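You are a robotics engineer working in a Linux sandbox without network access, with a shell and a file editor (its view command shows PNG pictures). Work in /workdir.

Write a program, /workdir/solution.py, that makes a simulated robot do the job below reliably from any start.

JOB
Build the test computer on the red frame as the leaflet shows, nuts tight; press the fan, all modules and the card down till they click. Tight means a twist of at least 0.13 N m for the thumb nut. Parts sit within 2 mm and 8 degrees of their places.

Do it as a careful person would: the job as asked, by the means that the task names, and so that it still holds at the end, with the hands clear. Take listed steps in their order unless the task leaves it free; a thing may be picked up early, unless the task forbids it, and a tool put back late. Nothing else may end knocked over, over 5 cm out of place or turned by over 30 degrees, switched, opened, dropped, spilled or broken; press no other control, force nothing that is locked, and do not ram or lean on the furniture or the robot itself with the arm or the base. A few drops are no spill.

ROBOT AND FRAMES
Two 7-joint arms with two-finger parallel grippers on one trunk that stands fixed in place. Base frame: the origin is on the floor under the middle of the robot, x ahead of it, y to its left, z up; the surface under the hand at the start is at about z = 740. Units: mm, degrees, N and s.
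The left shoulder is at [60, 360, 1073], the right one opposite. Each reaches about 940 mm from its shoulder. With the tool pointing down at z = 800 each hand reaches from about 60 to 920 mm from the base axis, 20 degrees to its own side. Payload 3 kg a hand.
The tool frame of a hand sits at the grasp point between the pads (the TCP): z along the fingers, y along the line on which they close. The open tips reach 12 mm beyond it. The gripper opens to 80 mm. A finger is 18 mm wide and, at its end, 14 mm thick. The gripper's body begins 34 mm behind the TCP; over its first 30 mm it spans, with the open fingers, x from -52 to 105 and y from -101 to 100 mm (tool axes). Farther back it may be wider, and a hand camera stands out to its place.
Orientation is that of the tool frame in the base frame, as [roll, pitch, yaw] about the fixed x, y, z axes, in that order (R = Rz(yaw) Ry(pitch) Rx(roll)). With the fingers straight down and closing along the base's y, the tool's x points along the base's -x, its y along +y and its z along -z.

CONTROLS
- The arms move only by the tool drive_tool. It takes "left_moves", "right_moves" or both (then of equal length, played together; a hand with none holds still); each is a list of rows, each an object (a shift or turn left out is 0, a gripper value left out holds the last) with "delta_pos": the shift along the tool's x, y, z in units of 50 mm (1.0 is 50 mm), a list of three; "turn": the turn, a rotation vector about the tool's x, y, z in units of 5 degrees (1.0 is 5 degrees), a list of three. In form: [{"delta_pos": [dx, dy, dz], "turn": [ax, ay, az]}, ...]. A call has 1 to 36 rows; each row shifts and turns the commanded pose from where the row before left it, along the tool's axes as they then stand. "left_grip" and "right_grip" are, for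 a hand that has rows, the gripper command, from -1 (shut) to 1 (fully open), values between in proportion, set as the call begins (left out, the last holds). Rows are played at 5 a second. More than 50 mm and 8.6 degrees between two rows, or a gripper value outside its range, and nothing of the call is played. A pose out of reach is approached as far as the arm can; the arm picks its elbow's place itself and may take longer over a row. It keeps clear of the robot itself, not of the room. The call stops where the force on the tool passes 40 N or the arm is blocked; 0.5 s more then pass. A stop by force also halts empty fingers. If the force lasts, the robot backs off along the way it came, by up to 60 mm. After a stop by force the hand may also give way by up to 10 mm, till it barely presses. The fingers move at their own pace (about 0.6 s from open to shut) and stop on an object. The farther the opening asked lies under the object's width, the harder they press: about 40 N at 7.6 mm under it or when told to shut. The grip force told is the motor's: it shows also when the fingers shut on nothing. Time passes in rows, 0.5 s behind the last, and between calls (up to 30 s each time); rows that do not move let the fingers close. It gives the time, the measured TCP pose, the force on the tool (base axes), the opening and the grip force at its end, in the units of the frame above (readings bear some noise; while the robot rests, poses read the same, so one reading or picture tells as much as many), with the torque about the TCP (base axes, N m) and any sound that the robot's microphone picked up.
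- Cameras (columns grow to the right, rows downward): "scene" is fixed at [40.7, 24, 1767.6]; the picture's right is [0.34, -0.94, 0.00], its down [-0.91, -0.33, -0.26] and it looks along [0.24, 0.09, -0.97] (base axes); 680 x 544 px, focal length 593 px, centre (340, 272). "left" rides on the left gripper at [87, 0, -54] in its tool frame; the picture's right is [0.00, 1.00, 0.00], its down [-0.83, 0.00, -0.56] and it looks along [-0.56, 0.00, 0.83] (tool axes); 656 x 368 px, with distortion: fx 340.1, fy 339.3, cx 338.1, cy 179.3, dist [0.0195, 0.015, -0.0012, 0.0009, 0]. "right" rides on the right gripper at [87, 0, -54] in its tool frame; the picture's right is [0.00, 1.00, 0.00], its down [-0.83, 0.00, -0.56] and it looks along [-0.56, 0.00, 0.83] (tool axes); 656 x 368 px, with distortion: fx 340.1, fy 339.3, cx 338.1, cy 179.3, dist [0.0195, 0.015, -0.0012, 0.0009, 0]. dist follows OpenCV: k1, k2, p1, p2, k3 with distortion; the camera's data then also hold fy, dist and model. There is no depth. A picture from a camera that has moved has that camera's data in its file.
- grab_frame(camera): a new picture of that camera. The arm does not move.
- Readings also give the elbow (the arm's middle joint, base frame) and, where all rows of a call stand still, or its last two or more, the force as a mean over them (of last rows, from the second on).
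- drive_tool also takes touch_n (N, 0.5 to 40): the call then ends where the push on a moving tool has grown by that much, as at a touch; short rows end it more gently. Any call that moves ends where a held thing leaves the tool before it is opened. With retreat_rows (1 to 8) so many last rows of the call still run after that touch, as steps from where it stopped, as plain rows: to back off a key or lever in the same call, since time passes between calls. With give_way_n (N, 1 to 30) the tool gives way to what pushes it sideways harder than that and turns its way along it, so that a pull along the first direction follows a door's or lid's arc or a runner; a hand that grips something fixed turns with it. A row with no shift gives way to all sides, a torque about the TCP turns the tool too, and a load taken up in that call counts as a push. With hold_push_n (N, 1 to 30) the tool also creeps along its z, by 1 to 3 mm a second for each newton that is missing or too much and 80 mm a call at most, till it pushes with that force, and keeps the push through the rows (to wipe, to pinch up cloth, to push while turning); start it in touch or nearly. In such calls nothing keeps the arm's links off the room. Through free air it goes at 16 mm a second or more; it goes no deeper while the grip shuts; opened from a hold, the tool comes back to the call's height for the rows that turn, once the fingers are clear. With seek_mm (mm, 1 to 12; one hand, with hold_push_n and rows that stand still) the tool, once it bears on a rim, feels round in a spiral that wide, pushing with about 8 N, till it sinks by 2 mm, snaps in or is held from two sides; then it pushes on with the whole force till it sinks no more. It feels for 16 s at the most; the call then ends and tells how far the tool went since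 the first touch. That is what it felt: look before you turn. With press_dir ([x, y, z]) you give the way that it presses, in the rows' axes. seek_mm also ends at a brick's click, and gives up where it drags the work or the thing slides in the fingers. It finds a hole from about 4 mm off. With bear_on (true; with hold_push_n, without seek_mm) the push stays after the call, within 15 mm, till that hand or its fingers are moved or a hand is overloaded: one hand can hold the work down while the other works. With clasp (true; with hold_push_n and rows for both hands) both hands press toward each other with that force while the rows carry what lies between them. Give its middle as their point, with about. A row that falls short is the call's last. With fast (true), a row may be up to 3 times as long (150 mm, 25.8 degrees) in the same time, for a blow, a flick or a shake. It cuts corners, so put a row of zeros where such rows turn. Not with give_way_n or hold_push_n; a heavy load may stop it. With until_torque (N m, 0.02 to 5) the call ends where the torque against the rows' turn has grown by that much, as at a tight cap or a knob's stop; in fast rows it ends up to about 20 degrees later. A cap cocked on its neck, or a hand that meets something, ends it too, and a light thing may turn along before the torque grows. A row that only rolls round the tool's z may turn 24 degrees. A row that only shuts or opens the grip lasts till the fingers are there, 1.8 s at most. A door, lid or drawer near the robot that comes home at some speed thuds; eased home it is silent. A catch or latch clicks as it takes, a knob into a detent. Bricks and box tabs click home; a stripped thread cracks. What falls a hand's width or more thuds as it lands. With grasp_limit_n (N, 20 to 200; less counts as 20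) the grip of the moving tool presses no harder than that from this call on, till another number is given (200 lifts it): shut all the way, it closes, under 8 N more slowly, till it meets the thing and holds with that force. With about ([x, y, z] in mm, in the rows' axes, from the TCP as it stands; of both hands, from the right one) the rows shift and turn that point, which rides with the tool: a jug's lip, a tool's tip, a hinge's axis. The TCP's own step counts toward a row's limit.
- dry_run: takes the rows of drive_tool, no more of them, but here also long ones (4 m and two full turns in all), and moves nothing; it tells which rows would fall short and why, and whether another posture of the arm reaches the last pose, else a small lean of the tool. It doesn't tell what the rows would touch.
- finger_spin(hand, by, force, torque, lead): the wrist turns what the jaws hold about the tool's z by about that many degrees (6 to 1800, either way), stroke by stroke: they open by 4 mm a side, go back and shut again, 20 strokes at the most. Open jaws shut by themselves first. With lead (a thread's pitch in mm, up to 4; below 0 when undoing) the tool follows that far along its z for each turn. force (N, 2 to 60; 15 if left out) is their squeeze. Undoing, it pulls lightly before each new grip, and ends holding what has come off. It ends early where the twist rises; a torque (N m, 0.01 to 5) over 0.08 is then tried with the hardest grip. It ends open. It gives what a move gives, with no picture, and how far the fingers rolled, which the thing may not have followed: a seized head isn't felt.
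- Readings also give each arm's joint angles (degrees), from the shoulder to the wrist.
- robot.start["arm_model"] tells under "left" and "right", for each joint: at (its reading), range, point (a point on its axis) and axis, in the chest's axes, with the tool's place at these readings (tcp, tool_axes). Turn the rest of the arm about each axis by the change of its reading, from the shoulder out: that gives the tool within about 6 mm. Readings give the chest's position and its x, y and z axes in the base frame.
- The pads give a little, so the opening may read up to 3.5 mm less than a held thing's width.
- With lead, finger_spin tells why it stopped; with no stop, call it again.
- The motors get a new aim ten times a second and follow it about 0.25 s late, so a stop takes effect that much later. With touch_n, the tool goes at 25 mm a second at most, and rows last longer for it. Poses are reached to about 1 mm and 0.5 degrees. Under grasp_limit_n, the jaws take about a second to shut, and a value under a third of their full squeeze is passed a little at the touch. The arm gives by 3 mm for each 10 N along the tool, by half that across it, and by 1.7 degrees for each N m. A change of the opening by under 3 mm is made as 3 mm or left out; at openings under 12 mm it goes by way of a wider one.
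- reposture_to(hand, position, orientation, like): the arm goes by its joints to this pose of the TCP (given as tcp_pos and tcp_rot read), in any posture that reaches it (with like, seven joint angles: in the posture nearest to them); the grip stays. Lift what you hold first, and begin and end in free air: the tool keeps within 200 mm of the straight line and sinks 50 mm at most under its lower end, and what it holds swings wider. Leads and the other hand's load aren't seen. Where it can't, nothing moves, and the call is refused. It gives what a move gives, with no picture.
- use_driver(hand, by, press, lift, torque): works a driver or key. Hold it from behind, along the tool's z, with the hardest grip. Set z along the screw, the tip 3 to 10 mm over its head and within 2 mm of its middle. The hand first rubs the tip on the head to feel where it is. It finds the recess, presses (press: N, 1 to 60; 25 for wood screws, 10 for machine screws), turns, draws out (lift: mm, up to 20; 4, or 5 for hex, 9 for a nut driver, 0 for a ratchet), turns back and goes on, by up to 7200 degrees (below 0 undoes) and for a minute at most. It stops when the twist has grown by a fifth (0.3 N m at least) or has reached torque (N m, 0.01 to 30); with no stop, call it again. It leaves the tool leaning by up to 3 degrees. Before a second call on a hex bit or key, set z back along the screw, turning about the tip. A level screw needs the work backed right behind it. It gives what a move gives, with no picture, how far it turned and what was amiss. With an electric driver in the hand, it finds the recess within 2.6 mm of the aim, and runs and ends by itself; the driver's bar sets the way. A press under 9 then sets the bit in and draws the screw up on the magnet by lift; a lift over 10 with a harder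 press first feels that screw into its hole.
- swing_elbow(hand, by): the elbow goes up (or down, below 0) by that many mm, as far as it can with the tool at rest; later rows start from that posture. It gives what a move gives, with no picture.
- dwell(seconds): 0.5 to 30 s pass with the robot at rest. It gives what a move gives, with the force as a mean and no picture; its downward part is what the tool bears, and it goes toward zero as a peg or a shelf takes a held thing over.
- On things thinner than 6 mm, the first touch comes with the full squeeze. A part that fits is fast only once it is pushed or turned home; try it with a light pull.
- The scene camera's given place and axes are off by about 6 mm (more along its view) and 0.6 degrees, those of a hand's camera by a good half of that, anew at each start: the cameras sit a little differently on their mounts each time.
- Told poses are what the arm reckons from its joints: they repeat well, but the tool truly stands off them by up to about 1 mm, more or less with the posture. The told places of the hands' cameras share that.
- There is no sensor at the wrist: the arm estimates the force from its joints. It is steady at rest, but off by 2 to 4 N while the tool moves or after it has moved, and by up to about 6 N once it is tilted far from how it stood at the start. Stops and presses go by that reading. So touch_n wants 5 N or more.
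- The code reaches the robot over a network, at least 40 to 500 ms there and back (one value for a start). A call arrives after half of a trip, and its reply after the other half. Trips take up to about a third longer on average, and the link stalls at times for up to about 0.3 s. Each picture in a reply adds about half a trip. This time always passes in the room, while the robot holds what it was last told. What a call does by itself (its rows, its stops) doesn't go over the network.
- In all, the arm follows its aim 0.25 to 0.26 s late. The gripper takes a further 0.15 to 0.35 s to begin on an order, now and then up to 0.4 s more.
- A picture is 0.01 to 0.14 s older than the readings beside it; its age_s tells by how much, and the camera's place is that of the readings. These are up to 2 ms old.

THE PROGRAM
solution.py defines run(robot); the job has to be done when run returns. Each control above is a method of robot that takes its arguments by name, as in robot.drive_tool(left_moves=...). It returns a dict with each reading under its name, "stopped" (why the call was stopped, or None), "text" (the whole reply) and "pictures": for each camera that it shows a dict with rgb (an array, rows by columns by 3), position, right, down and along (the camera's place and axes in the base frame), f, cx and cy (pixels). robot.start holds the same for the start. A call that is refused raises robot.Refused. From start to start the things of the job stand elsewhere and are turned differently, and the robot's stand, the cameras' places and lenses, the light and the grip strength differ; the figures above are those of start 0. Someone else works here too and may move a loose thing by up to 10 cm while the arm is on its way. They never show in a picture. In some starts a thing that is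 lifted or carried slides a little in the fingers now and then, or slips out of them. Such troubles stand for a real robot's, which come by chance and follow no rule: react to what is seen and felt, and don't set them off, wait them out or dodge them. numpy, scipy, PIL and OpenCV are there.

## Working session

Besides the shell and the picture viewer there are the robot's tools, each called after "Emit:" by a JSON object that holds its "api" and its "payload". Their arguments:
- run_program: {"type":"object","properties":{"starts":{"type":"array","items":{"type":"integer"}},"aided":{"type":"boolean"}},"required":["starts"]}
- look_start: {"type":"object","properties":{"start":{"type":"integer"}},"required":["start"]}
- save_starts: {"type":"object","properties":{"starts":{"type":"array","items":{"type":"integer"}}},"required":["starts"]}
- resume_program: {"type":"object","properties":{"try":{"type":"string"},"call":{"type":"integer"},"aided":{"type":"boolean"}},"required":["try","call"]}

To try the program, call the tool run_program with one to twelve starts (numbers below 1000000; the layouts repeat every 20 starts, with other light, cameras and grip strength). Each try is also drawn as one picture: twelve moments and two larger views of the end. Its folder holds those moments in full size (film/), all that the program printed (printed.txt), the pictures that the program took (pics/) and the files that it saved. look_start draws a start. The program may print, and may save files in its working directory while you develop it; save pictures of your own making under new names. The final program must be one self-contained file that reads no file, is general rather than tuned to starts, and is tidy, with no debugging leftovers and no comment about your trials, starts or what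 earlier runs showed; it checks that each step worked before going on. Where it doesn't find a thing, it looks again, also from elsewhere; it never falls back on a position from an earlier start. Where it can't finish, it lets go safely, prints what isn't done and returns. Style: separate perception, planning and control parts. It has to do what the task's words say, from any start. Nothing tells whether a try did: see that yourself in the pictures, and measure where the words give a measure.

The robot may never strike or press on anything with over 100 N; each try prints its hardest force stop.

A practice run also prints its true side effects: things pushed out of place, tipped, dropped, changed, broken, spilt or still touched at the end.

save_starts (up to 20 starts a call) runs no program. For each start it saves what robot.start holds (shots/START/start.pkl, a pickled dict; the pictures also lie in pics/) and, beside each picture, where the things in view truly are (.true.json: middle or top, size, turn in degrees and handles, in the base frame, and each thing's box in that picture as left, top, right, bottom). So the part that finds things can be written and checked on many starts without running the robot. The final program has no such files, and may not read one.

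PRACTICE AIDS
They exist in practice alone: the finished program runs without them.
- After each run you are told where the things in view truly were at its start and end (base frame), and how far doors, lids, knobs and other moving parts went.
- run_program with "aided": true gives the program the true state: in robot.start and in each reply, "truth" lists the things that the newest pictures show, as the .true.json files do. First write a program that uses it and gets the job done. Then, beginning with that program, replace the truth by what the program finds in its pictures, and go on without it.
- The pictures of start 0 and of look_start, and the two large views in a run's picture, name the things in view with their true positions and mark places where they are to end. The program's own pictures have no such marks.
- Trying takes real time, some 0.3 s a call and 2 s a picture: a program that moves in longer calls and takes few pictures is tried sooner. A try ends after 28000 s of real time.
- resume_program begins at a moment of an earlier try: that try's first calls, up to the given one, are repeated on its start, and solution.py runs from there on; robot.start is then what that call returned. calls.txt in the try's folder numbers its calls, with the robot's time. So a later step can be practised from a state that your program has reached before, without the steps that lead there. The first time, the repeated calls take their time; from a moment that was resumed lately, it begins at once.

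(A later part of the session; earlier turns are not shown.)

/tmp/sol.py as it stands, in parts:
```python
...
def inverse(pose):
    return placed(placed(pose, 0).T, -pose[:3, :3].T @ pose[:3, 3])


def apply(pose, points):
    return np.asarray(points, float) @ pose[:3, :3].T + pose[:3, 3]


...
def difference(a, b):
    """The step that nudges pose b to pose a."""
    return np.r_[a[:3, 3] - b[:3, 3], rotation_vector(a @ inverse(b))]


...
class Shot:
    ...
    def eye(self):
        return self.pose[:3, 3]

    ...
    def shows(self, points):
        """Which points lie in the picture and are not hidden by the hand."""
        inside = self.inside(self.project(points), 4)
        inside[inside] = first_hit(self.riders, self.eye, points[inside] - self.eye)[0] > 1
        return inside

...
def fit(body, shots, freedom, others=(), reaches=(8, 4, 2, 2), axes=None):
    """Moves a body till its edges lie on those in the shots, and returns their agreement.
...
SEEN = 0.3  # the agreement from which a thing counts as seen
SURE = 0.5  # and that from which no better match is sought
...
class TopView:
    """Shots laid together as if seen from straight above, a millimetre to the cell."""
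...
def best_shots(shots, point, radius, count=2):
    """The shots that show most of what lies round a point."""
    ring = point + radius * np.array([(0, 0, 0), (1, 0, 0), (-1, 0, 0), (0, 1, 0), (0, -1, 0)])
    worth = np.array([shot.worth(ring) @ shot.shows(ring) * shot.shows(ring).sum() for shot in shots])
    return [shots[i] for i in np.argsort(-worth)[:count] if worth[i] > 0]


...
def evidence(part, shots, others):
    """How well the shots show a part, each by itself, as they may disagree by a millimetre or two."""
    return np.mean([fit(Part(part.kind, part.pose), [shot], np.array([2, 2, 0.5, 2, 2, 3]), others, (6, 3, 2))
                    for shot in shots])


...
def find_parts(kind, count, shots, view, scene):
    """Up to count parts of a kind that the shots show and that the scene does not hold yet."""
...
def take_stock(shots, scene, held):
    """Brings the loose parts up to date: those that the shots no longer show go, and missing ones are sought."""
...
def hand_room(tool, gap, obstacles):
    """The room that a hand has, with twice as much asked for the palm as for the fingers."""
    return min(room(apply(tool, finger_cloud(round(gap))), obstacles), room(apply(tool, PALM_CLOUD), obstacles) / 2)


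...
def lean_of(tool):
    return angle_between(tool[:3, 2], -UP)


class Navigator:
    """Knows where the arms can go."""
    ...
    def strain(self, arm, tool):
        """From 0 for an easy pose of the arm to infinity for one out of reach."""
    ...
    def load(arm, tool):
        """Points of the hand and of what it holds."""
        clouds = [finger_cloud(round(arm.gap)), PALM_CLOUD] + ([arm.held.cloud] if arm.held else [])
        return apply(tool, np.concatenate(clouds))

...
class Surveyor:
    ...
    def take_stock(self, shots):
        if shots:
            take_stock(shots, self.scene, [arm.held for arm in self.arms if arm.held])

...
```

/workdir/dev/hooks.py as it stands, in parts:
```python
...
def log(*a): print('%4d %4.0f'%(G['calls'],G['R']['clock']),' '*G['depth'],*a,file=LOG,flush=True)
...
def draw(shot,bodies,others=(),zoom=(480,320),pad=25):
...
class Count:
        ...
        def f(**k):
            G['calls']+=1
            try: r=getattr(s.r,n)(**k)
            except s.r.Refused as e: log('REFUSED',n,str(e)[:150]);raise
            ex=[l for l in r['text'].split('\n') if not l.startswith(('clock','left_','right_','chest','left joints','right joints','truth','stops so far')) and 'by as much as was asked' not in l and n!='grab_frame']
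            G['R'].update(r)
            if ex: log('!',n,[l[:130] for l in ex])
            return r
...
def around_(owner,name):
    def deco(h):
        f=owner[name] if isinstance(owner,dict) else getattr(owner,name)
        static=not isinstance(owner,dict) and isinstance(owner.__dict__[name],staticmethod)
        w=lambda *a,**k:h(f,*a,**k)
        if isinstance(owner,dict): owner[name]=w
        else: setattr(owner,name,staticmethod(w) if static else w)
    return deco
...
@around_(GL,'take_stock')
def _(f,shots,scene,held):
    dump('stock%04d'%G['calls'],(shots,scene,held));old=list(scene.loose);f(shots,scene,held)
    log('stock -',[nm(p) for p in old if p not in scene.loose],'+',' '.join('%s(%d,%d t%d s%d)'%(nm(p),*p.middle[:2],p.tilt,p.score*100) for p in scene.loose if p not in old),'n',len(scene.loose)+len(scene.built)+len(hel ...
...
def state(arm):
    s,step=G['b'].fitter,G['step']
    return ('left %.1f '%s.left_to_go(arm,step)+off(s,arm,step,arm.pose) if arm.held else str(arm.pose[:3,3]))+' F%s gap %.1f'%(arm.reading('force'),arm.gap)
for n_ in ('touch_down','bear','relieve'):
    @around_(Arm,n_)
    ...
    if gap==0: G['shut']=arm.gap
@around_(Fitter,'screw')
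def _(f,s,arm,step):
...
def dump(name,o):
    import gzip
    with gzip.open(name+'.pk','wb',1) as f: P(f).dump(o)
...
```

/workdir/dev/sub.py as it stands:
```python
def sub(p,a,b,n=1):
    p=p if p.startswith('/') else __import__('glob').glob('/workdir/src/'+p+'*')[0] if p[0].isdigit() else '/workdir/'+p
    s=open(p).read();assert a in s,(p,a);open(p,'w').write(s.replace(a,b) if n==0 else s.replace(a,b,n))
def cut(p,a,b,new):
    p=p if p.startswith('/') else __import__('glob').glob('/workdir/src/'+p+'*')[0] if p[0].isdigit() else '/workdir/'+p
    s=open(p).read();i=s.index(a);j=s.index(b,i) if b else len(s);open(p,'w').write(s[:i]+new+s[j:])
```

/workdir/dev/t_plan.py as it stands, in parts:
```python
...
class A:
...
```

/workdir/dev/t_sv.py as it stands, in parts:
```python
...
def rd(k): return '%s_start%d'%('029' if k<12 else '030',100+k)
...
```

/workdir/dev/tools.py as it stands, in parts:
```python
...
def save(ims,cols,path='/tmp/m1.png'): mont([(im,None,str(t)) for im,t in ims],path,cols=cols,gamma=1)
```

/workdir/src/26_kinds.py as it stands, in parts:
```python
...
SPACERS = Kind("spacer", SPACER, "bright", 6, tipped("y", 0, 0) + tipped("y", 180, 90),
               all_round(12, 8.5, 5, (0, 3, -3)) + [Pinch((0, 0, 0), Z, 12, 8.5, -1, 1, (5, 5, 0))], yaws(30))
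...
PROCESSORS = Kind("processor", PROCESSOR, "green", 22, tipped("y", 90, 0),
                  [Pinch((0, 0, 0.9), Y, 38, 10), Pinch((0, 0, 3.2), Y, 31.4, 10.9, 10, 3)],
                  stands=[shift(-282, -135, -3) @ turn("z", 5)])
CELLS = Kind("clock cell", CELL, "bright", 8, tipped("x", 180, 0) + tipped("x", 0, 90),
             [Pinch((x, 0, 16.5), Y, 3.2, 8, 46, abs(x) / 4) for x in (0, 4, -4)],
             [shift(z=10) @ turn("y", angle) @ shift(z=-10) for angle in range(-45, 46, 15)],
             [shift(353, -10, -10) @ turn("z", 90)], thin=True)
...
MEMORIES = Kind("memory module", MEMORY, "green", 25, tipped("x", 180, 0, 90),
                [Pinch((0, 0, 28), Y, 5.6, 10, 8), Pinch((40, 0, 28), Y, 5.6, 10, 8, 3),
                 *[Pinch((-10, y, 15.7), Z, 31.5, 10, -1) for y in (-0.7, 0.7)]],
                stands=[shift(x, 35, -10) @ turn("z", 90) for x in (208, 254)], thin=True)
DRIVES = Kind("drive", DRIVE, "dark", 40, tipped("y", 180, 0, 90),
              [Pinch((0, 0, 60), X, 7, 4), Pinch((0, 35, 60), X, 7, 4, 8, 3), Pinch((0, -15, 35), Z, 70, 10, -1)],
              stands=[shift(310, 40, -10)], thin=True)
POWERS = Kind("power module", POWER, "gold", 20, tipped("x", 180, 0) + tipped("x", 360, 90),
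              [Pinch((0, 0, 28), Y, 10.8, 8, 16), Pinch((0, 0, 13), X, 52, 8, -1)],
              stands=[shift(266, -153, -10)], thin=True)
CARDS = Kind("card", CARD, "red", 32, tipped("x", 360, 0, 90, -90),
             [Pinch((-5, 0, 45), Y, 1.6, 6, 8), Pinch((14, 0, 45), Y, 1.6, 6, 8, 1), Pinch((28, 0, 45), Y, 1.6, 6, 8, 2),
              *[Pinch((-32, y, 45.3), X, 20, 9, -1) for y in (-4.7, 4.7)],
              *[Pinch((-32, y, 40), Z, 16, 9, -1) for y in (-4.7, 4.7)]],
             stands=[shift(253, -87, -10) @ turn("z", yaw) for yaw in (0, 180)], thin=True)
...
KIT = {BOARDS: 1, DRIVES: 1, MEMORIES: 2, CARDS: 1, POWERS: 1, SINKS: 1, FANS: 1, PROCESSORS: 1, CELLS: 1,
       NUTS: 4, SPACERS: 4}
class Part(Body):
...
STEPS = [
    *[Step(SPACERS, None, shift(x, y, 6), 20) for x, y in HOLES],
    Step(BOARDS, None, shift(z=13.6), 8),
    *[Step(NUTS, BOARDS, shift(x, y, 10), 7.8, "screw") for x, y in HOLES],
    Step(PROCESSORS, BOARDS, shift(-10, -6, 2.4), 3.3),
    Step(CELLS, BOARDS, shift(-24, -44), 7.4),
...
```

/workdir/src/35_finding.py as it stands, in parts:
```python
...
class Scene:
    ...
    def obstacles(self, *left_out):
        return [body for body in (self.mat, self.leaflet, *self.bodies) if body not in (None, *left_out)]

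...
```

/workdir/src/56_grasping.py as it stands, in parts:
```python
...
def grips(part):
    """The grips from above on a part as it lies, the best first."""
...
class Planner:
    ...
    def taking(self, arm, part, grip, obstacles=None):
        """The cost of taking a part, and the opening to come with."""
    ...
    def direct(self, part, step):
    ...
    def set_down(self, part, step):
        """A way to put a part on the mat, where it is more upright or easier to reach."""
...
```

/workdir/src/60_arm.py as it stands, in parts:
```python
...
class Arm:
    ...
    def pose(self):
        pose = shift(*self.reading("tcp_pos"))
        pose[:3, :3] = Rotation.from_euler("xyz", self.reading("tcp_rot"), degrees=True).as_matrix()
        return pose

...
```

```bash
cd /workdir; cat > /tmp/a.py <<'EOF'
from t_plan import *
i,call,sc,A_,_=load('031_start132/state03')
st=pickle.load(open('/workdir/runs/031_start132/start.pkl','rb'));arms=[A(s,st) for s in ('right','left')];pl=Planner(Navigator(sc,arms))
nm=lambda o:next((n for n in ('mat','leaflet','frame','holders') if getattr(sc,n) is o),None) or o.kind.name
who=lambda tool,gap,obs:min((round(float(hand_room(tool,gap,[o])),1),nm(o)) for o in obs)
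print(sc.frame.pose[:3,3])
for p in sc.loose:
    if p.kind is SPACERS:
        print(p.middle,p.tilt,p.score, apply(inverse(sc.frame.pose),p.middle))
        G=grips(p);print(len(G))
        for g in G[:4]:
            t=p.pose@g.pose;print('  c%.1f'%g.cost,g.pinch.pose[:3,3],'lean %d'%lean_of(t),who(t,g.pinch.width,sc.obstacles(p)),['%.1f %.1f'%(pl.strain(a,t),pl.taking(a,p,g)[0]) for a in arms])
        ok=sorted([(round(pl.taking(a,p,g)[0],1),a.side[0],int(lean_of(p.pose@g.pose)),j) for j,g in enumerate(G) for a in arms]);print(ok[:8])
        from collections import Counter
        print(Counter(who(p.pose@g.pose,18,sc.obstacles(p))[1] for g in G))
        print(sorted([(who(p.pose@g.pose,18,sc.obstacles(p)),int(lean_of(p.pose@g.pose))) for g in G])[::-1][:10])
        print(pl.direct(p,STEPS[3]).cost,pl.set_down(p,STEPS[3]).cost)
EOF
dev/py /tmp/a.py; sed -n 1,75p src/35_finding.py; grep -E "take|stock" runs/031_start132/log.txt | head -8 | cut -c1-400; ls runs/031_start132 runs/031_start132/film | head -60 | tr '\n' ' '
```

```text
[426.36 -22.5  757.6 ]
# ----------------------------------------------------------------------------
# Perception, second part: finding the frame and the parts
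# ----------------------------------------------------------------------------

SEEN = 0.3  # the agreement from which a thing counts as seen
SURE = 0.5  # and that from which no better match is sought


def find_frame(shot):
    """The frame, if the shot shows it as a red oblong."""
    guesses = []
    red = (likeness(tint(shot.raw), "red") > 0.5).astype(np.uint8)
    for outline in cv2.findContours(red, cv2.RETR_EXTERNAL, cv2.CHAIN_APPROX_NONE)[0]:
        rays = shot.rays(outline[:, 0])
        points = shot.eye + rays * (FRAME_TOP - shot.eye[2]) / rays[:, 2:]
        middle, sides, angle = cv2.minAreaRect(points[:, :2].astype(np.float32))
        if 210 < max(sides) < 360 and 160 < min(sides) < 280:
            for yaw, off in itertools.product(angle + 90 * (sides[1] > sides[0]) + np.array([0, 180]),
                                              {0, round((max(sides) - 250) / 2), round((250 - max(sides)) / 2)}):
                frame = Body(FRAME, shift(*middle, FRAME_TOP) @ turn("z", yaw) @ shift(off - 28))
                guesses.append((fit(frame, [shot], np.array([8, 8, 3, 0, 0, 3]), reaches=(14, 4, 2)), frame))
    score, frame = max(guesses, key=lambda guess: guess[0], default=(0, None))
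    return frame if score > 0.45 else None


def balance_colours(lens, shots, mat):
    """Sets a camera's colour balance so that the mat is grey."""
    points = apply(mat.pose, [(x, y, -10) for x in range(-300, 360, 6) for y in range(-180, -100, 6)])
    colours = [shot.colours(shot.project(points)[None, shot.shows(points)])[0]
               for shot in shots if shot.shows(points).any()]
    lens.balance = lens.balance * 0.45 / np.median(np.concatenate(colours), 0)


class Scene:
    """Where everything is believed to be."""

    def __init__(self):
        self.frame = self.mat = self.holders = self.leaflet = None
        self.loose, self.built = [], []
        self.missed = []  # parts that were not there at a closer look

    def lay_out(self, frame):
        self.frame = frame
        self.mat, self.holders = Body(MAT, frame.pose), Body(HOLDERS, frame.pose)
        self.leaflet = Body(LEAFLET, frame.pose @ LEAFLET_POSE)

    @property
    def bodies(self):
        return [self.frame, self.holders, *self.built, *self.loose]

    def obstacles(self, *left_out):
        return [body for body in (self.mat, self.leaflet, *self.bodies) if body not in (None, *left_out)]

    def move_computer(self, motion, moved):
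        """Lets the frame and all that is built on it follow the one body that was seen to have moved."""
        for body in (self.frame, *self.built):
            if body is not moved:
                body.pose = motion @ body.pose

    def heights(self, points, bodies):
        """How high the bodies reach over and under the points, and their material there."""
        eye = np.r_[points[:, :2].mean(0), 1e6]
        rays = np.c_[points[:, :2], np.full(len(points), FRAME_TOP)] - eye
        depth, what = first_hit(bodies, eye, rays)
        return eye[2] + depth * rays[:, 2], what[:, 3]

    def drop(self, part):
        """How far a part would sink till it rests on the table, the mat or the computer."""
        cloud = part.middle + (part.cloud - part.middle) * (0.5, 0.5, 1)
        return float((cloud[:, 2] - self.heights(cloud, [self.mat, self.frame, *self.built])[0]).min())

    def stand_of(self, part):
        """The pose among the holders in which a part stands, if it does."""
        return next((stand for stand in part.kind.stands
                     if np.linalg.norm(difference(part.pose, self.holders.pose @ stand)) < 9), None)
  20   28  stock - [] + board(487,244 t4 s75) drive(465,-332 t0 s71) module(460,-230 t0 s88) module(460,-276 t1 s87) card(224,-259 t96 s67) module(273,-288 t0 s69) sink(310,187 t0 s74) fan(349,-349 t0 s77) processor(291,259 t0 s71) cell(544,31 t0 s52) nut(366,-289 t0 s79) nut(340,-201 t0 s74) nut(305,85 t0 s72) nut(288,-188 t0 s70) spacer(433,94 t0 s69) spacer(303,-154 t0 s63) spacer(222,172 t0 s6
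  20   28   take spacer [433.6  94.8 753.7] t0 right cost 0.7 lean 0 open 25  
  41   82   take spacer [ 303.6 -155.   753.7] t0 right cost 1.4 lean 0 open 25  
  78  133   take spacer [222.7 172.7 745.7] t0 left cost 7.8 lean 14 open 25  
 110  183   stock - [] + spacer(632,-120 t89 s54) n 18
 116  196   stock - [] +  n 18
 122  208   stock - [] +  n 18
 128  220   stock - [] +  n 18
runs/031_start132: base0031.pk base0033.pk base0041.pk base0054.pk base0056.pk base0078.pk base0090.pk base0092.pk base0102.pk calls.txt d0023_r_spacer.jpg d0025_r_spacer.jpg d0031_b_frame.jpg d0031_h_spacer.jpg d0033_b_frame.jpg d0033_h_spacer.jpg d0041_b_frame.jpg d0041_s_spacer.jpg d0045_r_spacer.jpg d0047_r_spacer.jpg d0054_b_frame.jpg d0054_h_spacer.jpg d0056_b_frame.jpg d0056_h_spacer.jpg d0078_b_frame.jpg d0078_s_spacer.jpg d0083_r_spacer.jpg d0085_r_spacer.jpg d0090_b_frame.jpg d0090_h_spacer.jpg d0092_b_frame.jpg d0092_h_spacer.jpg d0102_b_frame.jpg d0102_s_spacer.jpg film film.png held0031.pk held0033.pk held0054.pk held0056.pk held0090.pk held0092.pk log.txt pics printed.txt reloc0023.pk reloc0025.pk reloc0045.pk reloc0047.pk reloc0083.pk reloc0085.pk seat0041.pk seat0078.pk seat0102.pk solution.py start.pkl state00.pk state01.pk state02.pk 
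```

```bash
cd /workdir; sed -n 75,245p src/35_finding.py; cat src/65_survey.py; grep -E "stock" runs/031_start132/log.txt | head -1 | cut -c380-700
```

```text
                     if np.linalg.norm(difference(part.pose, self.holders.pose @ stand)) < 9), None)

    def free_stand(self, kind):
        stands = [Part(kind, self.holders.pose @ stand) for stand in kind.stands]
        return min(stands, key=lambda stand: sum(overlap(stand, part) for part in self.loose)).pose

    @property
    def landmark(self):
        """What shows best where the computer is."""
        return next((part for part in self.built if part.kind is BOARDS), self.frame)

    def base(self, step):
        return next((part for part in self.built if part.kind is step.base), self.frame)

    def seat(self, step):
        return self.base(step).pose @ step.seat


class TopView:
    """Shots laid together as if seen from straight above, a millimetre to the cell."""

    def __init__(self, shots, scene):
        x, y = np.meshgrid(np.arange(-520, 460.0), np.arange(-244, 220.0))
        self.points = apply(scene.mat.pose, np.stack([x, y, np.full_like(x, -2)], -1))
        coarse = self.points[2::4, 2::4].reshape(-1, 3)
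        worth = np.array([shot.worth(coarse) for shot in shots])
        best = np.where(worth.max(0) > 0, worth.argmax(0), -1).reshape(-1, x.shape[1] // 4).repeat(4, 0).repeat(4, 1)
        self.colours = np.full(self.points.shape, 0.45, np.float32)
        for number, shot in enumerate(shots):
            self.colours[best == number] = shot.colours(shot.project(self.points))[best == number]
        self.scene, self.tints = scene, tint(self.colours)

    def cue(self, name):
        """From 0 to 1 for each cell, with what the known things account for left out."""
        darkest = self.colours.min(-1)
        if name == "bright":
            cue, materials = np.clip((darkest - 0.3) / 0.6, 0, 1), ("white", "metal", "steel")
        elif name == "dark":
            cue, materials = np.clip((0.4 - self.tints[..., 2]) / 0.2, 0, 1), ("black", "grey")
        elif name == "hub":
            return self.cue("bright") * np.minimum(2 * cv2.blur(self.cue("dark"), (41, 41)), 1) ** 2
        elif name == "ribbed":
            cue, materials = np.clip(np.abs(darkest - cv2.blur(darkest, (5, 5))) / 0.1, 0, 1), MATERIAL_NAMES
        else:
            cue, materials = likeness(self.tints, name).astype(np.float32) ** 2, (name,)
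        expected = self.scene.heights(self.points[2::4, 2::4].reshape(-1, 3), self.scene.obstacles(self.scene.mat))[1]
        known = np.isin(expected, [MATERIAL_NAMES.index(material) for material in (*materials, "hole")])
        known = cv2.dilate(known.reshape(-1, cue.shape[1] // 4).astype(np.uint8), np.ones((3, 3), np.uint8))
        return np.where(known.repeat(4, 0).repeat(4, 1), np.minimum(cue, np.median(cue)), cue)

    def spots(self, kind, count):
        """The places that stand out from all sides as this kind of part would, each with its strength."""
        cue, step = self.cue(kind.cue), max(kind.spot // 8, 1)
        cue, spot = cv2.blur(cue, (step, step))[::step, ::step], kind.spot // step
        if step > 1:
            cue = np.minimum(2 * cv2.blur(cue, (3, 3)), 1)
        disc = cv2.getStructuringElement(cv2.MORPH_ELLIPSE, (2 * spot + 1,) * 2).astype(np.float32)
        inner = cv2.filter2D(cue, -1, disc / disc.sum())
        beside = np.sort([np.roll(inner, np.round(2.2 * spot * np.array([np.cos(phase), np.sin(phase)])).astype(int), (0, 1))
                          for phase in np.radians(np.arange(0, 360, 36))], 0)
        response = inner - beside[-4:].mean(0)
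        peaks = (response >= cv2.dilate(response, disc.astype(np.uint8))) & (response > 0.04)
        order = np.argsort(-response[peaks])[:count]
        return zip(self.points[::step, ::step][peaks][order], response[peaks][order] / response.max())


def best_shots(shots, point, radius, count=2):
    """The shots that show most of what lies round a point."""
    ring = point + radius * np.array([(0, 0, 0), (1, 0, 0), (-1, 0, 0), (0, 1, 0), (0, -1, 0)])
    worth = np.array([shot.worth(ring) @ shot.shows(ring) * shot.shows(ring).sum() for shot in shots])
    return [shots[i] for i in np.argsort(-worth)[:count] if worth[i] > 0]


def guesses_at(kind, point, eye, scene):
    """A part at rest in each of its stances and yaws, with its middle on the ray from the eye to a point."""
    guesses, slant = [], (point - eye) / (point - eye)[2]
    for orientation in kind.orientations():
        part = Part(kind, placed(orientation, point - apply(orientation, kind.shape.bounds.mean(0))))
        part.pose = shift(*-scene.drop(part) * slant) @ part.pose
        guesses.append(part)
    return guesses


def best_guess(guesses, shots, others, reach, tries=3):
    """Fits the likeliest guesses, each known to within reach mm, and returns the best with its agreement."""
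    shot = shots[0]
    pixels = int(np.clip(reach * shot.focal[0] / np.linalg.norm(guesses[0].middle - shot.eye), 9, 40))
    scores = [Trace(shot, guess, [*others, *shot.riders]).sweep(pixels) for guess in guesses]
    fitted = []
    for i in np.argsort(scores)[::-1][:tries]:
        part = Part(guesses[i].kind, guesses[i].pose)
        small = part.shape.radius < 20
        freedom = np.array([reach, reach, 2, 3, 3, 10] if small else [reach, reach, 5, 8, 8, 8])
        fit(part, shots[:1], freedom * (1, 1, 0.1, 0.1, 0.1, 1), others, (pixels, 6))
        fitted.append((fit(part, shots, freedom, others, (6, 4, 3, 2)), part))
    return max(fitted, key=lambda entry: entry[0])


def level(part, scene):
    """Puts a round part that nearly rests flat exactly so, with its y axis level, and tells whether it rests flat."""
    if not part.kind.round:
        return False
    axis = part.pose[:3, 2] * (-1 if part.kind is SPACERS and part.tilt > 90 else 1)
    tilt = angle_between(axis, UP)
    stance = min((0, 45, 90, 180), key=lambda angle: abs(angle - tilt))
    yaw = turn("z", bearing(axis if 12 < tilt < 168 else part.pose[:3, 1]) - 90 * (not 12 < tilt < 168))
    flat = Part(part.kind, placed(yaw @ turn("y", stance), part.pose[:3, 3]))
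    if abs(tilt - stance) < 12 and abs(scene.drop(flat)) < 3.5:
        part.pose = raised(flat.pose, -scene.drop(flat))
        return True
    part.pose = placed(turn("z", bearing(axis)) @ turn("y", tilt), part.pose[:3, 3])
    return False


def settled(part, scene):
    """The pose into which a part falls that is let go nearly upright, upside down or on its side."""
    axis = part.pose[:3, 2]
    if scene.stand_of(part) is not None:
        return part.pose
    if abs(axis[2]) > 0.7:
        pose = aligning(axis, UP * axis[2]) @ part.pose
    else:
        pose = turn("z", bearing(axis)) @ turn("y", 90) if part.kind.round else part.pose
    pose = placed(pose, part.pose[:3, 3])
    return raised(pose, -scene.drop(Part(part.kind, pose)))


def overlap(a, b):
    """Whether two bodies take up much the same room."""
    return min(a.distance(b.middle[None])[0], b.distance(a.middle[None])[0]) < 1


def evidence(part, shots, others):
    """How well the shots show a part, each by itself, as they may disagree by a millimetre or two."""
    return np.mean([fit(Part(part.kind, part.pose), [shot], np.array([2, 2, 0.5, 2, 2, 3]), others, (6, 3, 2))
                    for shot in shots])


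def accounted_for(part, known):
    """Whether what looks like a part is one that is known already, or something on top of its like."""
    return any(overlap(part, other) or other.kind is part.kind and
               np.linalg.norm((part.middle - other.middle)[:2]) < min(part.shape.radius, 11) + 2 for other in known)


def find_parts(kind, count, shots, view, scene):
    """Up to count parts of a kind that the shots show and that the scene does not hold yet."""
    found, known = [], [*scene.loose, *scene.built]
    for stand in kind.stands:
        part = Part(kind, scene.holders.pose @ stand)
        near = best_shots(shots, part.middle, kind.spot, 3)
        if near and not accounted_for(part, known):
            fit(part, near, np.array([2, 2, 1, 2, 2, 2]), scene.bodies, (5, 3, 2))
            part.score = evidence(part, near, scene.bodies) + 0.1
            found.append(part)
    if sum(part.score > SEEN + 0.25 for part in found) < count:
        for point, strength in view.spots(kind, 2 * count + 3):
            near = best_shots(shots, point, 0.6 * kind.shape.radius)
            if near:
                part = best_guess(guesses_at(kind, point, near[0].eye, scene), near, scene.bodies, 6 + kind.spot / 4)[1]
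                part.score = evidence(part, near, scene.bodies) * (0.7 + 0.3 * strength)
                found.append(part)
    for part in found:
        part.score *= 0.7 ** sum(other.kind is kind and overlap(part, other) for other in scene.missed)
    parts = []
    for part in sorted(found, key=lambda part: -part.score):
        if part.score > SEEN and not accounted_for(part, known + parts):
            level(part, scene)
            parts.append(part)
    return parts[:count]
# ----------------------------------------------------------------------------
# Control, second part: looking round
# ----------------------------------------------------------------------------

class Surveyor:
    def __init__(self, pilot):
        self.pilot, self.navigator = pilot, pilot.navigator
        self.scene, self.arms = self.navigator.scene, self.navigator.arms

    def views(self, arm, *views):
        """Shots of targets, each given with a distance and perhaps a pitch and a yaw, as far as the arm can take them."""
        shots = []
        for view in views:
            tool = self.navigator.viewpoint(arm, *view)
            if tool is not None:
                self.pilot.go(arm, tool, None if arm.held or arm.gap > WIDEST - 1 else WIDEST)
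                shots.append(arm.look())
                if arm.held:
                    shots[-1].riders.append(Body(arm.held.shape, shots[-1].tool @ arm.held.pose))
        return shots

    def nearest_arm(self, point):
        return min(self.arms, key=lambda arm: np.linalg.norm(point - arm.kinematics.shoulder)
                   + 120 * arm.parked + 200 * bool(arm.held))

    def seek_frame(self, targets):
        """The frame and a shot of it from high up."""
        for target in targets:
            for shot in self.views(self.nearest_arm(target), (target, 460)):
                frame = find_frame(shot)
                if frame is not None:
                    return frame, shot
        raise Trouble("the red frame was not found")

    def mat_views(self, side, yaw=0):
        """Views that cover the left (-1) or the right (1) half of the mat and the table round it."""
        return [(apply(self.scene.mat.pose, (28 + side * x, y, -10)), 330, 34, yaw)
                for x, y in ((0, -30 - 80 * side), (270, -115), (270, 45))]

    def survey(self):
        """Finds the frame, calibrates both hand cameras on it, and finds the parts."""
        frame, high = self.seek_frame(np.array([(x, y, 740.0) for x in (520, 400, 640) for y in (30, -150, 250)]))
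        self.scene.lay_out(frame)
        shots = []
        for arm in sorted(self.arms, key=lambda arm: arm.parked):
            own = [high] if high.lens is arm.lens else []
            own += self.views(arm, (apply(frame.pose, (28, 0, 0)), 240, 10, 80 * arm.inward), *self.mat_views(arm.inward))
            balance_colours(arm.lens, own, self.scene.mat)
            if min(calibrate(arm.lens, own, frame)) < SEEN:
                raise Trouble(f"the {arm.side} camera could not be calibrated")
            shots += own
        self.scene.lay_out(frame)
        self.take_stock(shots)

    def take_stock(self, shots):
        if shots:
            take_stock(shots, self.scene, [arm.held for arm in self.arms if arm.held])

    def look_round(self, point):
        """Takes stock of what lies round a point, as seen from two sides."""
        point = np.r_[point[:2], FRAME_TOP]
        arm = self.nearest_arm(point)
        self.take_stock(self.views(arm, (point, 280), (point, 260, 20, 80 * arm.inward)))

    def search(self, kind, yaw):
        """Looks over the whole table till a part of this kind is found."""
        for arm in sorted(self.arms, key=lambda arm: arm.parked):
            self.take_stock(self.views(arm, *self.mat_views(arm.inward, arm.inward * yaw)))
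            known = [part for part in (*self.scene.loose, *self.scene.built) if part.kind is kind and part.score > SURE]
            if len(known) == KIT[kind]:
                return

    def find_computer(self):
        """Finds the frame again when it is not where it was."""
        before = self.scene.frame.pose
        frame, _ = self.seek_frame([apply(before, (28 + x, 0, 0)) for x in (0, -80, 80)])
        self.scene.move_computer(frame.pose @ inverse(before), None)
 spacer(222,172 t0 s61) n 17
```

```bash
cd /workdir; cat dev/t_sv.py; cat > /tmp/a.py <<'EOF'
from t_sv import *
ims=[]
for name in ['031_start132/stock0020']+[glob.glob(f'/workdir/runs/{rd(k)}/stock*.pk')[0][14:-3] for k in range(20)]:
    shots,sc,held=load(name)
    out=[]
    for kind in (CELLS,PROCESSORS,POWERS,DRIVES,MEMORIES,CARDS):
      for stand in kind.stands:
        part=Part(kind,sc.holders.pose@stand);near=best_shots(shots,part.middle,kind.spot,3)
        fit(part, near, np.array([2, 2, 1, 2, 2, 2]), sc.bodies, (5, 3, 2));e=evidence(part,near,sc.bodies)
        out.append('%s %.2f(%d)'%(kind.name[-4:],e,len(near)))
        if kind is CELLS and len(ims)<8 and (e<0.42 or len(ims)<2): ims+=[(draw(s,[part],sc.bodies,zoom=(300,220),pad=20),name[:12]) for s in near[:2]]
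    print(name[:12],*out)
save(ims,4)
EOF
dev/py /tmp/a.py
```

```text
from tools import *
from t_plan import A
NAMES={'nylon spacer':SPACERS,'thumb nut':NUTS,'blue main board':BOARDS,'processor':PROCESSORS,'alloy heat sink':SINKS,'test drive':DRIVES,'clock cell':CELLS,'cooler fan':FANS,'green memory module':MEMORIES,'power module':POWERS,'network card':CARDS}
def rd(k): return '%s_start%d'%('029' if k<12 else '030',100+k)
def truths(k):
    T=[]
    for f in sorted(glob.glob(f'/workdir/shots/{k}/pics/*.true.json')):
        j=json.load(open(f))
        for t in (j if isinstance(j,list) else j.get('things',[])):
            if not any(u['name']==t['name'] and np.linalg.norm(np.array(u.get('centre',[0,0,0]))-t.get('centre',[0,0,0]))<3 for u in T): T.append(t)
    return T
def scene_of(k,fresh=False):
    f=f'/tmp/sv{k}.pkl';names={v.name:v for v in KIT}
    if fresh or not os.path.exists(f):
        S,sc,_=load(rd(k)+'/'+os.path.basename(glob.glob(f'/workdir/runs/{rd(k)}/stock*.pk')[0])[:-3]);take_stock(S,sc,[])
        pickle.dump((sc.frame.pose,[(p.kind.name,p.pose,p.score) for p in sc.loose]),open(f,'wb'))
    F,P=pickle.load(open(f,'rb'));sc=Scene();sc.lay_out(Body(FRAME,F))
    for n,p,s in P: sc.loose.append(Part(names[n],p));sc.loose[-1].score=s
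    return sc
def find(k):
    t0=time.time();sc=scene_of(k,True);T=truths(k);out=[]
    for kind,n in KIT.items():
        P=[p for p in sc.loose if p.kind is kind];tr=[t for t in T if NAMES.get(t['name']) is kind];r=[]
        for p in P:
            d=[np.linalg.norm(np.array(t['centre'])[:2]-p.middle[:2]) for t in tr];s='%d'%(p.score*100)
            if d:
                t=tr[np.argmin(d)];tilt=p.tilt;tt=t['tilt']
                if kind is SPACERS: tilt=min(tilt,180-tilt);tt=min(tt,180-tt)
                if min(d)>4: s+='!%d'%min(d)
                elif abs(tilt-tt)>6: s+='/t%d:%d'%(tilt,tt)
            else: s+='?(%d,%d t%d)'%(*p.middle[:2],p.tilt)
            r.append(s)
        out.append(kind.name[-4:]+' '+' '.join(r)+' MISS'*max(0,n-len(P)))
    return f'{k} {time.time()-t0:.0f}s '+'|'.join(out)
def plan(k):
    sc=scene_of(k);st=pickle.load(open(f'/workdir/runs/{rd(k)}/start.pkl','rb'));arms=[A(s,st) for s in ('right','left')];pl=Planner(Navigator(sc,arms));out=[];t0=time.time()
    for step in STEPS:
        ps=[p for p in sc.loose if p.kind is step.kind];s='-'
        if ps:
            p=ps[0];s=''
            for _ in range(4):
                t1=time.time();P=pl.plan(p,step)
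                if P.cost==np.inf: s+='FAIL';break
                s+='%s%d'%(P.arm.side[0].upper(),P.cost)+('^%d'%lean_of(p.pose@P.grip.pose) if lean_of(p.pose@P.grip.pose)>10 else '')+('(%ds)'%(time.time()-t1) if time.time()-t1>8 else '')
                if P.meeting is not None: s+='H x%d'%P.second.grip.pinch.pose[0,3]
                if P.rest is None: break
                t=Part(p.kind,P.rest);s+='>t%d>'%t.tilt;p.pose=settled(t,sc)
            sc.loose.remove(p)
        sc.built.append(Part(step.kind,sc.seat(step)));out.append(step.kind.name.split()[-1][:3]+':'+s if step.kind not in (SPACERS,NUTS) else s)
    return f'{k} {time.time()-t0:.0f}s '+' '.join(out)
if __name__=='__main__':
    from multiprocessing import Pool
    cv2.setNumThreads(1)
    for r in Pool(2).imap(globals()[sys.argv[1]],[int(a) for a in sys.argv[2:]] or range(20)): print(r,flush=True)
031_start132 cell 0.47(3) ssor 0.61(3) dule 0.59(2) rive 0.61(3) dule 0.78(3) dule 0.77(3) card 0.16(3) card 0.16(3)
029_start100 cell 0.51(3) ssor 0.37(3) dule 0.43(2) rive 0.54(3) dule 0.85(3) dule 0.76(3) card 0.18(3) card 0.15(3)
029_start101 cell 0.36(3) ssor 0.63(3) dule 0.54(3) rive 0.63(3) dule 0.81(3) dule 0.79(3) card 0.12(3) card 0.14(3)
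029_start102 cell 0.52(3) ssor 0.70(3) dule 0.63(3) rive 0.67(3) dule 0.85(3) dule 0.80(3) card 0.14(3) card 0.14(3)
029_start103 cell 0.50(3) ssor 0.56(3) dule 0.64(2) rive 0.66(3) dule 0.81(3) dule 0.77(3) card 0.14(3) card 0.15(3)
029_start104 cell 0.56(3) ssor 0.71(2) dule 0.54(3) rive 0.70(3) dule 0.86(3) dule 0.77(3) card 0.20(3) card 0.21(3)
029_start105 cell 0.51(3) ssor 0.31(3) dule 0.59(3) rive 0.62(3) dule 0.86(3) dule 0.84(3) card 0.21(3) card 0.20(3)
029_start106 cell 0.45(3) ssor 0.60(3) dule 0.49(3) rive 0.54(3) dule 0.84(3) dule 0.74(3) card 0.16(3) card 0.14(3)
029_start107 cell 0.44(3) ssor 0.45(3) dule 0.53(2) rive 0.57(3) dule 0.79(3) dule 0.70(3) card 0.14(3) card 0.15(3)
029_start108 cell 0.41(3) ssor 0.74(3) dule 0.63(3) rive 0.70(3) dule 0.86(3) dule 0.78(3) card 0.17(3) card 0.15(3)
029_start109 cell 0.48(3) ssor 0.70(3) dule 0.60(3) rive 0.58(3) dule 0.81(3) dule 0.74(3) card 0.10(3) card 0.23(3)
029_start110 cell 0.45(3) ssor 0.64(3) dule 0.65(3) rive 0.70(3) dule 0.85(3) dule 0.80(3) card 0.18(3) card 0.16(3)
029_start111 cell 0.52(3) ssor 0.52(2) dule 0.62(3) rive 0.64(3) dule 0.84(3) dule 0.78(3) card 0.14(3) card 0.14(3)
030_start112 cell 0.36(3) ssor 0.52(3) dule 0.61(2) rive 0.66(3) dule 0.85(3) dule 0.77(3) card 0.12(3) card 0.14(3)
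030_start113 cell 0.34(3) ssor 0.63(3) dule 0.49(3) rive 0.54(3) dule 0.85(3) dule 0.73(3) card 0.65(3) card 0.33(3)
030_start114 cell 0.40(3) ssor 0.47(3) dule 0.44(3) rive 0.53(3) dule 0.75(3) dule 0.74(3) card 0.13(3) card 0.15(3)
030_start115 cell 0.50(3) ssor 0.60(3) dule 0.61(2) rive 0.57(3) dule 0.81(3) dule 0.73(3) card 0.65(3) card 0.36(3)
030_start116 cell 0.52(3) ssor 0.40(3) dule 0.47(2) rive 0.59(3) dule 0.77(3) dule 0.69(3) card 0.60(3) card 0.32(3)
030_start117 cell 0.58(3) ssor 0.51(3) dule 0.63(2) rive 0.72(3) dule 0.84(3) dule 0.80(3) card 0.18(3) card 0.13(3)
030_start118 cell 0.57(3) ssor 0.62(3) dule 0.57(3) rive 0.50(3) dule 0.84(3) dule 0.76(3) card 0.18(3) card 0.11(3)
030_start119 cell 0.39(3) ssor 0.69(3) dule 0.54(3) rive 0.58(3) dule 0.84(3) dule 0.77(3) card 0.14(3) card 0.13(3)
```

```bash
cd /workdir; cat > dev/e.py <<'EOF'
from sub import *
sub('35','part.score = evidence(part, near, scene.bodies) + 0.1','part.score = min(1.7 * evidence(part, near, scene.bodies), 1)')
cut('38','def take_stock',None,'''def take_stock(shots, scene, held, wanted=None):
    """Brings the loose parts up to date: those that the shots no longer show go, and missing ones are sought.

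    A wanted kind is sought first, also in what was taken for something else with some doubt.
    """
    for part in list(scene.loose):
        near = [shot for shot in best_shots(shots, part.middle, part.kind.spot) if shot.shows(part.cloud).mean() > 0.9]
        others = [body for body in scene.bodies if body is not part]
        if near and (part.score < SURE + 0.08 * bool(wanted) or evidence(part, near, others) < SEEN - 0.08):
            scene.loose.remove(part)
    view = TopView(shots, scene)
    for kind in sorted(KIT, key=lambda kind: kind is not wanted):
        missing = KIT[kind] - sum(part.kind is kind for part in (*scene.loose, *scene.built, *held))
        if missing > 0:
            scene.loose += find_parts(kind, missing, shots, view, scene)
''')
sub('65','''    def take_stock(self, shots):
        if shots:
            take_stock(shots, self.scene, [arm.held for arm in self.arms if arm.held])''','''    def take_stock(self, shots, wanted=None):
        if shots:
            take_stock(shots, self.scene, [arm.held for arm in self.arms if arm.held], wanted)''')
sub('65','arm.inward * yaw)))','arm.inward * yaw)), kind)')
sub('dev/hooks.py','''def _(f,shots,scene,held):
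    dump('stock%04d'%G['calls'],(shots,scene,held));old=list(scene.loose);f(shots,scene,held)''','''def _(f,shots,scene,held,wanted=None):
    dump('stock%04d'%G['calls'],(shots,scene,held));old=list(scene.loose);f(shots,scene,held,wanted)''')
sub('dev/hooks.py',"for n_ in ('touch_down','bear','relieve'):","for n_ in ('touch_down','bear'):")
sub('dev/hooks.py',"else str(arm.pose[:3,3]))","else str(difference(arm.pose,G.get('goal',np.eye(4)))))")
sub('dev/hooks.py',"@around_(Fitter,'screw')","""@around_(Planner,'pressing')
def _(f,s,arm,part):
    G['goal']=f(s,arm,part);return G['goal']
@around_(Fitter,'screw')""")
EOF
dev/py dev/e.py; dev/mk SCREW=1
```

```text
(no output)
```

Emit:
{"api": "run_program", "payload": {"starts": [132,127,129,120], "aided": true}}

```text
start 132: the program ran to its end; ended at 729 s after 298 calls; force stops 1, the hardest at 40 N; side effects: none; picture: runs/032_start132/film.png
truly, at the start (base frame, mm): nylon spacer middle [303.0, -155.0, 754.0], turned -7.0 degrees; nylon spacer middle [542.0, 28.0, 754.0], turned 2.0 degrees; nylon spacer middle [222.0, 173.0, 746.0], turned 175.0 degrees; nylon spacer middle [434.0, 96.0, 754.0], turned 31.0 degrees; blue main board middle [487.0, 246.0, 770.0], turned 2.0 degrees; processor middle [291.0, 260.0, 757.0], turned -85.0 degrees; alloy heat sink middle [310.0, 188.0, 763.0], turned -7.0 degrees; test drive middle [466.0, -332.0, 783.0], turned -90.0 degrees; clock cell middle [416.0, -375.0, 758.0], turned 0.0 degrees; thumb nut middle [288.0, -189.0, 755.0], turned -163.0 degrees; thumb nut middle [366.0, -290.0, 755.0], turned -178.0 degrees; thumb nut middle [305.0, 86.0, 755.0], turned 148.0 degrees; thumb nut middle [340.0, -202.0, 755.0], turned 116.0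 degrees; cooler fan middle [349.0, -349.0, 755.0], turned 169.0 degrees; green memory module middle [461.0, -230.0, 764.0], turned 0.0 degrees; green memory module middle [461.0, -276.0, 764.0], turned 0.0 degrees
truly, at the end (base frame, mm): nylon spacer middle [335.0, 44.0, 764.0], turned 10.0 degrees; nylon spacer middle [491.0, 54.0, 764.0], turned 6.0 degrees; nylon spacer middle [345.0, -111.0, 764.0], turned 164.0 degrees; nylon spacer middle [501.0, -101.0, 764.0], turned 21.0 degrees; blue main board middle [418.0, -28.0, 785.0], turned -86.0 degrees; processor middle [291.0, 260.0, 757.0], turned -85.0 degrees; alloy heat sink middle [310.0, 188.0, 763.0], turned -7.0 degrees; test drive middle [466.0, -332.0, 783.0], turned -90.0 degrees; clock cell middle [416.0, -375.0, 758.0], turned 0.0 degrees; thumb nut middle [335.0, 45.0, 782.0], turned 111.0 degrees; thumb nut middle [366.0, -290.0, 755.0], turned -178.0 degrees; thumb nut middle [491.0, 54.0, 779.0], turned -177.0 degrees; thumb nut middle [501.0, -102.0, 779.0], turned 171.0 degrees; cooler fan middle [349.0, -349.0, 755.0], turned 169.0 degrees; green memory module middle [461.0, -230.0, 764.0], turned 0.0 degrees; green memory module middle [461.0, -276.0, 764.0], turned 0.0 degrees
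Stopped: the right hand was stopped on its way. Not put in: thumb nut, thumb nut, processor, clock cell, heat sink, fan, memory module, memory module, drive, card, power module.
The right hand is not clear: the right hand was stopped on its way.

start 127: the program ran to its end; ended at 2065 s after 1022 calls; force stops 25, the hardest at 60 N; side effects: none; picture: runs/032_start127/film.png
truly, at the start (base frame, mm): nylon spacer middle [340.0, -105.0, 754.0], turned 21.0 degrees; nylon spacer middle [261.0, -132.0, 754.0], turned 140.0 degrees; nylon spacer middle [222.0, -123.0, 746.0], turned 2.0 degrees; nylon spacer middle [268.0, 163.0, 754.0], turned -91.0 degrees; blue main board middle [425.0, 366.0, 769.0], turned -93.0 degrees; processor middle [291.0, 360.0, 757.0], turned -85.0 degrees; alloy heat sink middle [283.0, 245.0, 763.0], turned 2.0 degrees; test drive middle [466.0, -232.0, 783.0], turned -90.0 degrees; clock cell middle [416.0, -275.0, 758.0], turned 0.0 degrees; thumb nut middle [566.0, -20.0, 749.0], turned 102.0 degrees; thumb nut middle [224.0, 32.0, 747.0], turned -38.0 degrees; thumb nut middle [248.0, -257.0, 755.0], turned -95.0 degrees; thumb nut middle [561.0, -313.0, 747.0], turned 158.0 degrees; cooler fan middle [321.0, -266.0, 755.0], turned -86.0 degrees; green memory module middle [461.0, -130.0, 764.0], turned 0.0 degrees; green memory module middle [461.0, -176.0, 764.0], turned 0.0 degrees
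truly, at the end (base frame, mm): nylon spacer middle [341.0, 158.0, 764.0], turned 160.0 degrees; nylon spacer middle [497.0, 167.0, 764.0], turned -93.0 degrees; blue main board middle [423.0, 84.0, 785.0], turned -87.0 degrees; alloy heat sink middle [416.0, 93.0, 794.0], turned -87.0 degrees; test drive middle [466.0, -232.0, 783.0], turned -90.0 degrees; clock cell middle [378.0, 105.0, 782.0], turned -86.0 degrees; thumb nut middle [341.0, 158.0, 779.0], turned 40.0 degrees; thumb nut middle [497.0, 166.0, 779.0], turned -55.0 degrees; thumb nut middle [350.0, 2.0, 779.0], turned -2.0 degrees; cooler fan middle [416.0, 93.0, 810.0], turned -87.0 degrees; green memory module middle [460.0, -175.0, 769.0], turned 0.0 degrees; power module middle [273.0, -188.0, 768.0], turned -90.0 degrees; network card middle [267.0, -24.0, 753.0], turned 68.0 degrees; yellow duster middle [435.0, -514.0, 762.0], its own corners [[488.0, -458.0, 741.0], [533.0, -544.0, 743.0], [403.0, -482.0, 792.0], [383.0, -439.0, 741.0]], 20% lying open; tube cap middle [611.0, -578.0, 747.0], turned -90.0 degrees; bottle cap middle [611.0, -505.0, 755.0], turned -90.0 degrees
Stopped: the right hand was stopped on its way. Not put in: memory module, memory module, drive, card, power module.

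start 129: the program ran to its end; ended at 1515 s after 713 calls; force stops 1, the hardest at 46 N; side effects: none; picture: runs/032_start129/film.png
truly, at the start (base frame, mm): nylon spacer middle [488.0, 124.0, 754.0], turned 25.0 degrees; nylon spacer middle [503.0, 179.0, 754.0], turned -178.0 degrees; nylon spacer middle [421.0, -20.0, 746.0], turned 38.0 degrees; nylon spacer middle [428.0, 66.0, 746.0], turned 126.0 degrees; blue main board middle [705.0, 448.0, 765.0], turned 94.0 degrees; processor middle [491.0, 410.0, 757.0], turned -85.0 degrees; alloy heat sink middle [565.0, 411.0, 763.0], turned -104.0 degrees; test drive middle [666.0, -182.0, 783.0], turned -90.0 degrees; clock cell middle [616.0, -225.0, 758.0], turned 0.0 degrees; thumb nut middle [421.0, 174.0, 749.0], turned -134.0 degrees; thumb nut middle [535.0, 255.0, 755.0], turned -24.0 degrees; thumb nut middle [493.0, 252.0, 755.0], turned 62.0 degrees; thumb nut middle [505.0, -241.0, 755.0], turned -83.0 degrees; cooler fan middle [429.0, -250.0, 754.0], turned -13.0 degrees; green memory module middle [661.0, -80.0, 764.0], turned 0.0 degrees; green memory module middle [661.0, -126.0, 764.0], turned 0.0 degrees
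truly, at the end (base frame, mm): nylon spacer middle [708.0, 51.0, 764.0], turned 33.0 degrees; nylon spacer middle [549.0, 204.0, 764.0], turned 40.0 degrees; nylon spacer middle [552.0, 49.0, 764.0], turned 39.0 degrees; blue main board middle [629.0, 128.0, 785.0], turned -89.0 degrees; alloy heat sink middle [622.0, 138.0, 794.0], turned -89.0 degrees; test drive middle [631.0, -2.0, 793.0], turned -89.0 degrees; clock cell middle [584.0, 152.0, 782.0], turned -89.0 degrees; thumb nut middle [553.0, 48.0, 779.0], turned -171.0 degrees; thumb nut middle [708.0, 51.0, 779.0], turned 50.0 degrees; thumb nut middle [549.0, 204.0, 779.0], turned -97.0 degrees; cooler fan middle [622.0, 138.0, 810.0], turned 1.0 degrees; green memory module middle [673.0, 128.0, 789.0], turned -89.0 degrees; green memory module middle [693.0, 129.0, 789.0], turned -89.0 degrees; power module middle [588.0, 75.0, 793.0], turned -89.0 degrees; network card middle [557.0, 142.0, 799.0], turned -89.0 degrees; yellow duster middle [635.0, -464.0, 762.0], its own corners [[688.0, -408.0, 741.0], [733.0, -494.0, 743.0], [603.0, -432.0, 792.0], [583.0, -389.0, 741.0]], 20% lying open

start 120: the program ran to its end; ended at 736 s after 156 calls; force stops 0; side effects: none; picture: runs/032_start120/film.png
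truly, at the start (base frame, mm): nylon spacer middle [277.0, 190.0, 754.0], turned -158.0 degrees; nylon spacer middle [220.0, 426.0, 746.0], turned -26.0 degrees; nylon spacer middle [230.0, 196.0, 746.0], turned 102.0 degrees; nylon spacer middle [331.0, 3.0, 754.0], turned 88.0 degrees; blue main board middle [443.0, 468.0, 772.0], turned 82.0 degrees; processor middle [291.0, 460.0, 757.0], turned -85.0 degrees; alloy heat sink middle [281.0, 353.0, 763.0], turned -19.0 degrees; test drive middle [466.0, -132.0, 783.0], turned -90.0 degrees; thumb nut middle [243.0, 474.0, 755.0], turned 38.0 degrees; thumb nut middle [242.0, -154.0, 755.0], turned 40.0 degrees; thumb nut middle [305.0, 79.0, 755.0], turned 171.0 degrees; thumb nut middle [225.0, -4.0, 747.0], turned -32.0 degrees; cooler fan middle [351.0, -208.0, 754.0], turned 4.0 degrees; green memory module middle [461.0, -30.0, 764.0], turned 0.0 degrees; green memory module middle [461.0, -76.0, 764.0], turned 0.0 degrees; power module middle [273.0, -88.0, 768.0], turned -90.0 degrees
truly, at the end (base frame, mm): nylon spacer middle [504.0, 256.0, 764.0], turned -146.0 degrees; nylon spacer middle [347.0, 255.0, 764.0], turned -31.0 degrees; nylon spacer middle [230.0, 196.0, 746.0], turned 102.0 degrees; nylon spacer middle [504.0, 99.0, 764.0], turned 95.0 degrees; blue main board middle [443.0, 468.0, 772.0], turned 82.0 degrees; processor middle [291.0, 460.0, 757.0], turned -85.0 degrees; alloy heat sink middle [281.0, 353.0, 763.0], turned -19.0 degrees; test drive middle [466.0, -132.0, 783.0], turned -90.0 degrees; thumb nut middle [243.0, 474.0, 755.0], turned 38.0 degrees; thumb nut middle [242.0, -154.0, 755.0], turned 40.0 degrees; thumb nut middle [305.0, 79.0, 755.0], turned 171.0 degrees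; thumb nut middle [225.0, -4.0, 747.0], turned -32.0 degrees; cooler fan middle [351.0, -208.0, 754.0], turned 4.0 degrees; green memory module middle [461.0, -30.0, 764.0], turned 0.0 degrees; green memory module middle [461.0, -76.0, 764.0], turned 0.0 degrees; power module middle [273.0, -88.0, 768.0], turned -90.0 degrees
Stopped: the left hand was stopped on its way. Not put in: spacer, board, thumb nut, thumb nut, thumb nut, thumb nut, processor, clock cell, heat sink, fan, memory module, memory module, drive, card, power module.
```

```bash
cd /workdir; cat > dev/ov <<'EOF'
#!/bin/bash
# overview of a log: steps and troubles, repeated lines folded
for d in "$@"; do echo "#### $d"; grep -E "TROUBLE|Trace|Error|END|===|REFUSED|thud|pop|crack" /workdir/runs/$d/log.txt | awk '{k=$3" "$4" "$5" "$6" "$7" "$8" "$9; if ($3=="===") {printf "%s[%s %s@%s/%ss]", (st?"":"\n"), $5,substr($(NF-2),1,4),$1,$2; st=1; p=""} else if (k==p) printf "+"; else {printf "\n  %s", substr($0,1,130); st=0; p=k}} END{print ""}'; done
EOF
chmod +x dev/ov; dev/ov 032_start132 032_start127 032_start129 032_start120
```

```text
#### 032_start132

[0 spac@20/28s][1 spac@38/83s][2 spac@61/118s][3 spac@94/167s][4 boar@120/209s][5 nut@155/258s][6 nut@196/410s][7 nut@245/621s]
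   284  706   TROUBLE Trouble the right hand was stopped on its way+++++++++++++
   298  729  END real 1050
#### 032_start127

[0 spac@20/29s][1 spac@47/98s][2 spac@68/132s][3 spac@94/178s][4 boar@116/210s][5 nut@151/261s][6 nut@193/394s]
   244  618   TROUBLE Trouble the thumb nut does not get fast
[7 nut@258/674s][8 nut@340/961s]
   378 1068   REFUSED reposture_to it found no way there; nothing moved+++
   385 1073   TROUBLE Trouble the right arm found no way
   386 1073   REFUSED reposture_to it found no way there; nothing moved+++
   393 1078   TROUBLE Trouble the right arm found no way
   405 1099   REFUSED reposture_to it found no way there; nothing moved+++
   412 1106   TROUBLE Trouble the left arm found no way
[9 proc@482/1281s]
   509 1349   TROUBLE Lost the fingers missed the processor+
[10 cell@552/1414s][11 sink@580/1459s][12 fan@604/1495s][13 modu@642/1553s]
   706 1643   TROUBLE Trouble the memory module does not get fast++++++
   975 1988   TROUBLE Lost the memory module does not sit in its seat
   993 2023   TROUBLE Trouble the right hand was stopped on its way+++++
  1022 2065  END real 3047
#### 032_start129

[0 spac@20/34s][1 spac@43/101s][2 spac@67/139s][3 spac@91/174s][4 boar@146/268s][5 nut@180/323s][6 nut@233/460s][7 nut@279/616s][8 nut@325/749s]
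   372  936   TROUBLE Trouble the thumb nut does not get fast
[9 proc@384/1020s][10 cell@408/1060s][11 sink@435/1103s]
   442 1117   TROUBLE Lost the heat sink is not where it was seen
[12 fan@474/1164s][13 modu@509/1214s][14 modu@566/1293s][15 driv@619/1372s][16 card@644/1409s][17 modu@688/1477s]
   713 1515  END real 2271
#### 032_start120

[0 spac@20/31s][1 spac@42/97s][2 spac@63/130s][3 spac@112/263s]
   115  301   TROUBLE Trouble the left hand was stopped on its way+++++++++++++
   156  736  END real 929
```

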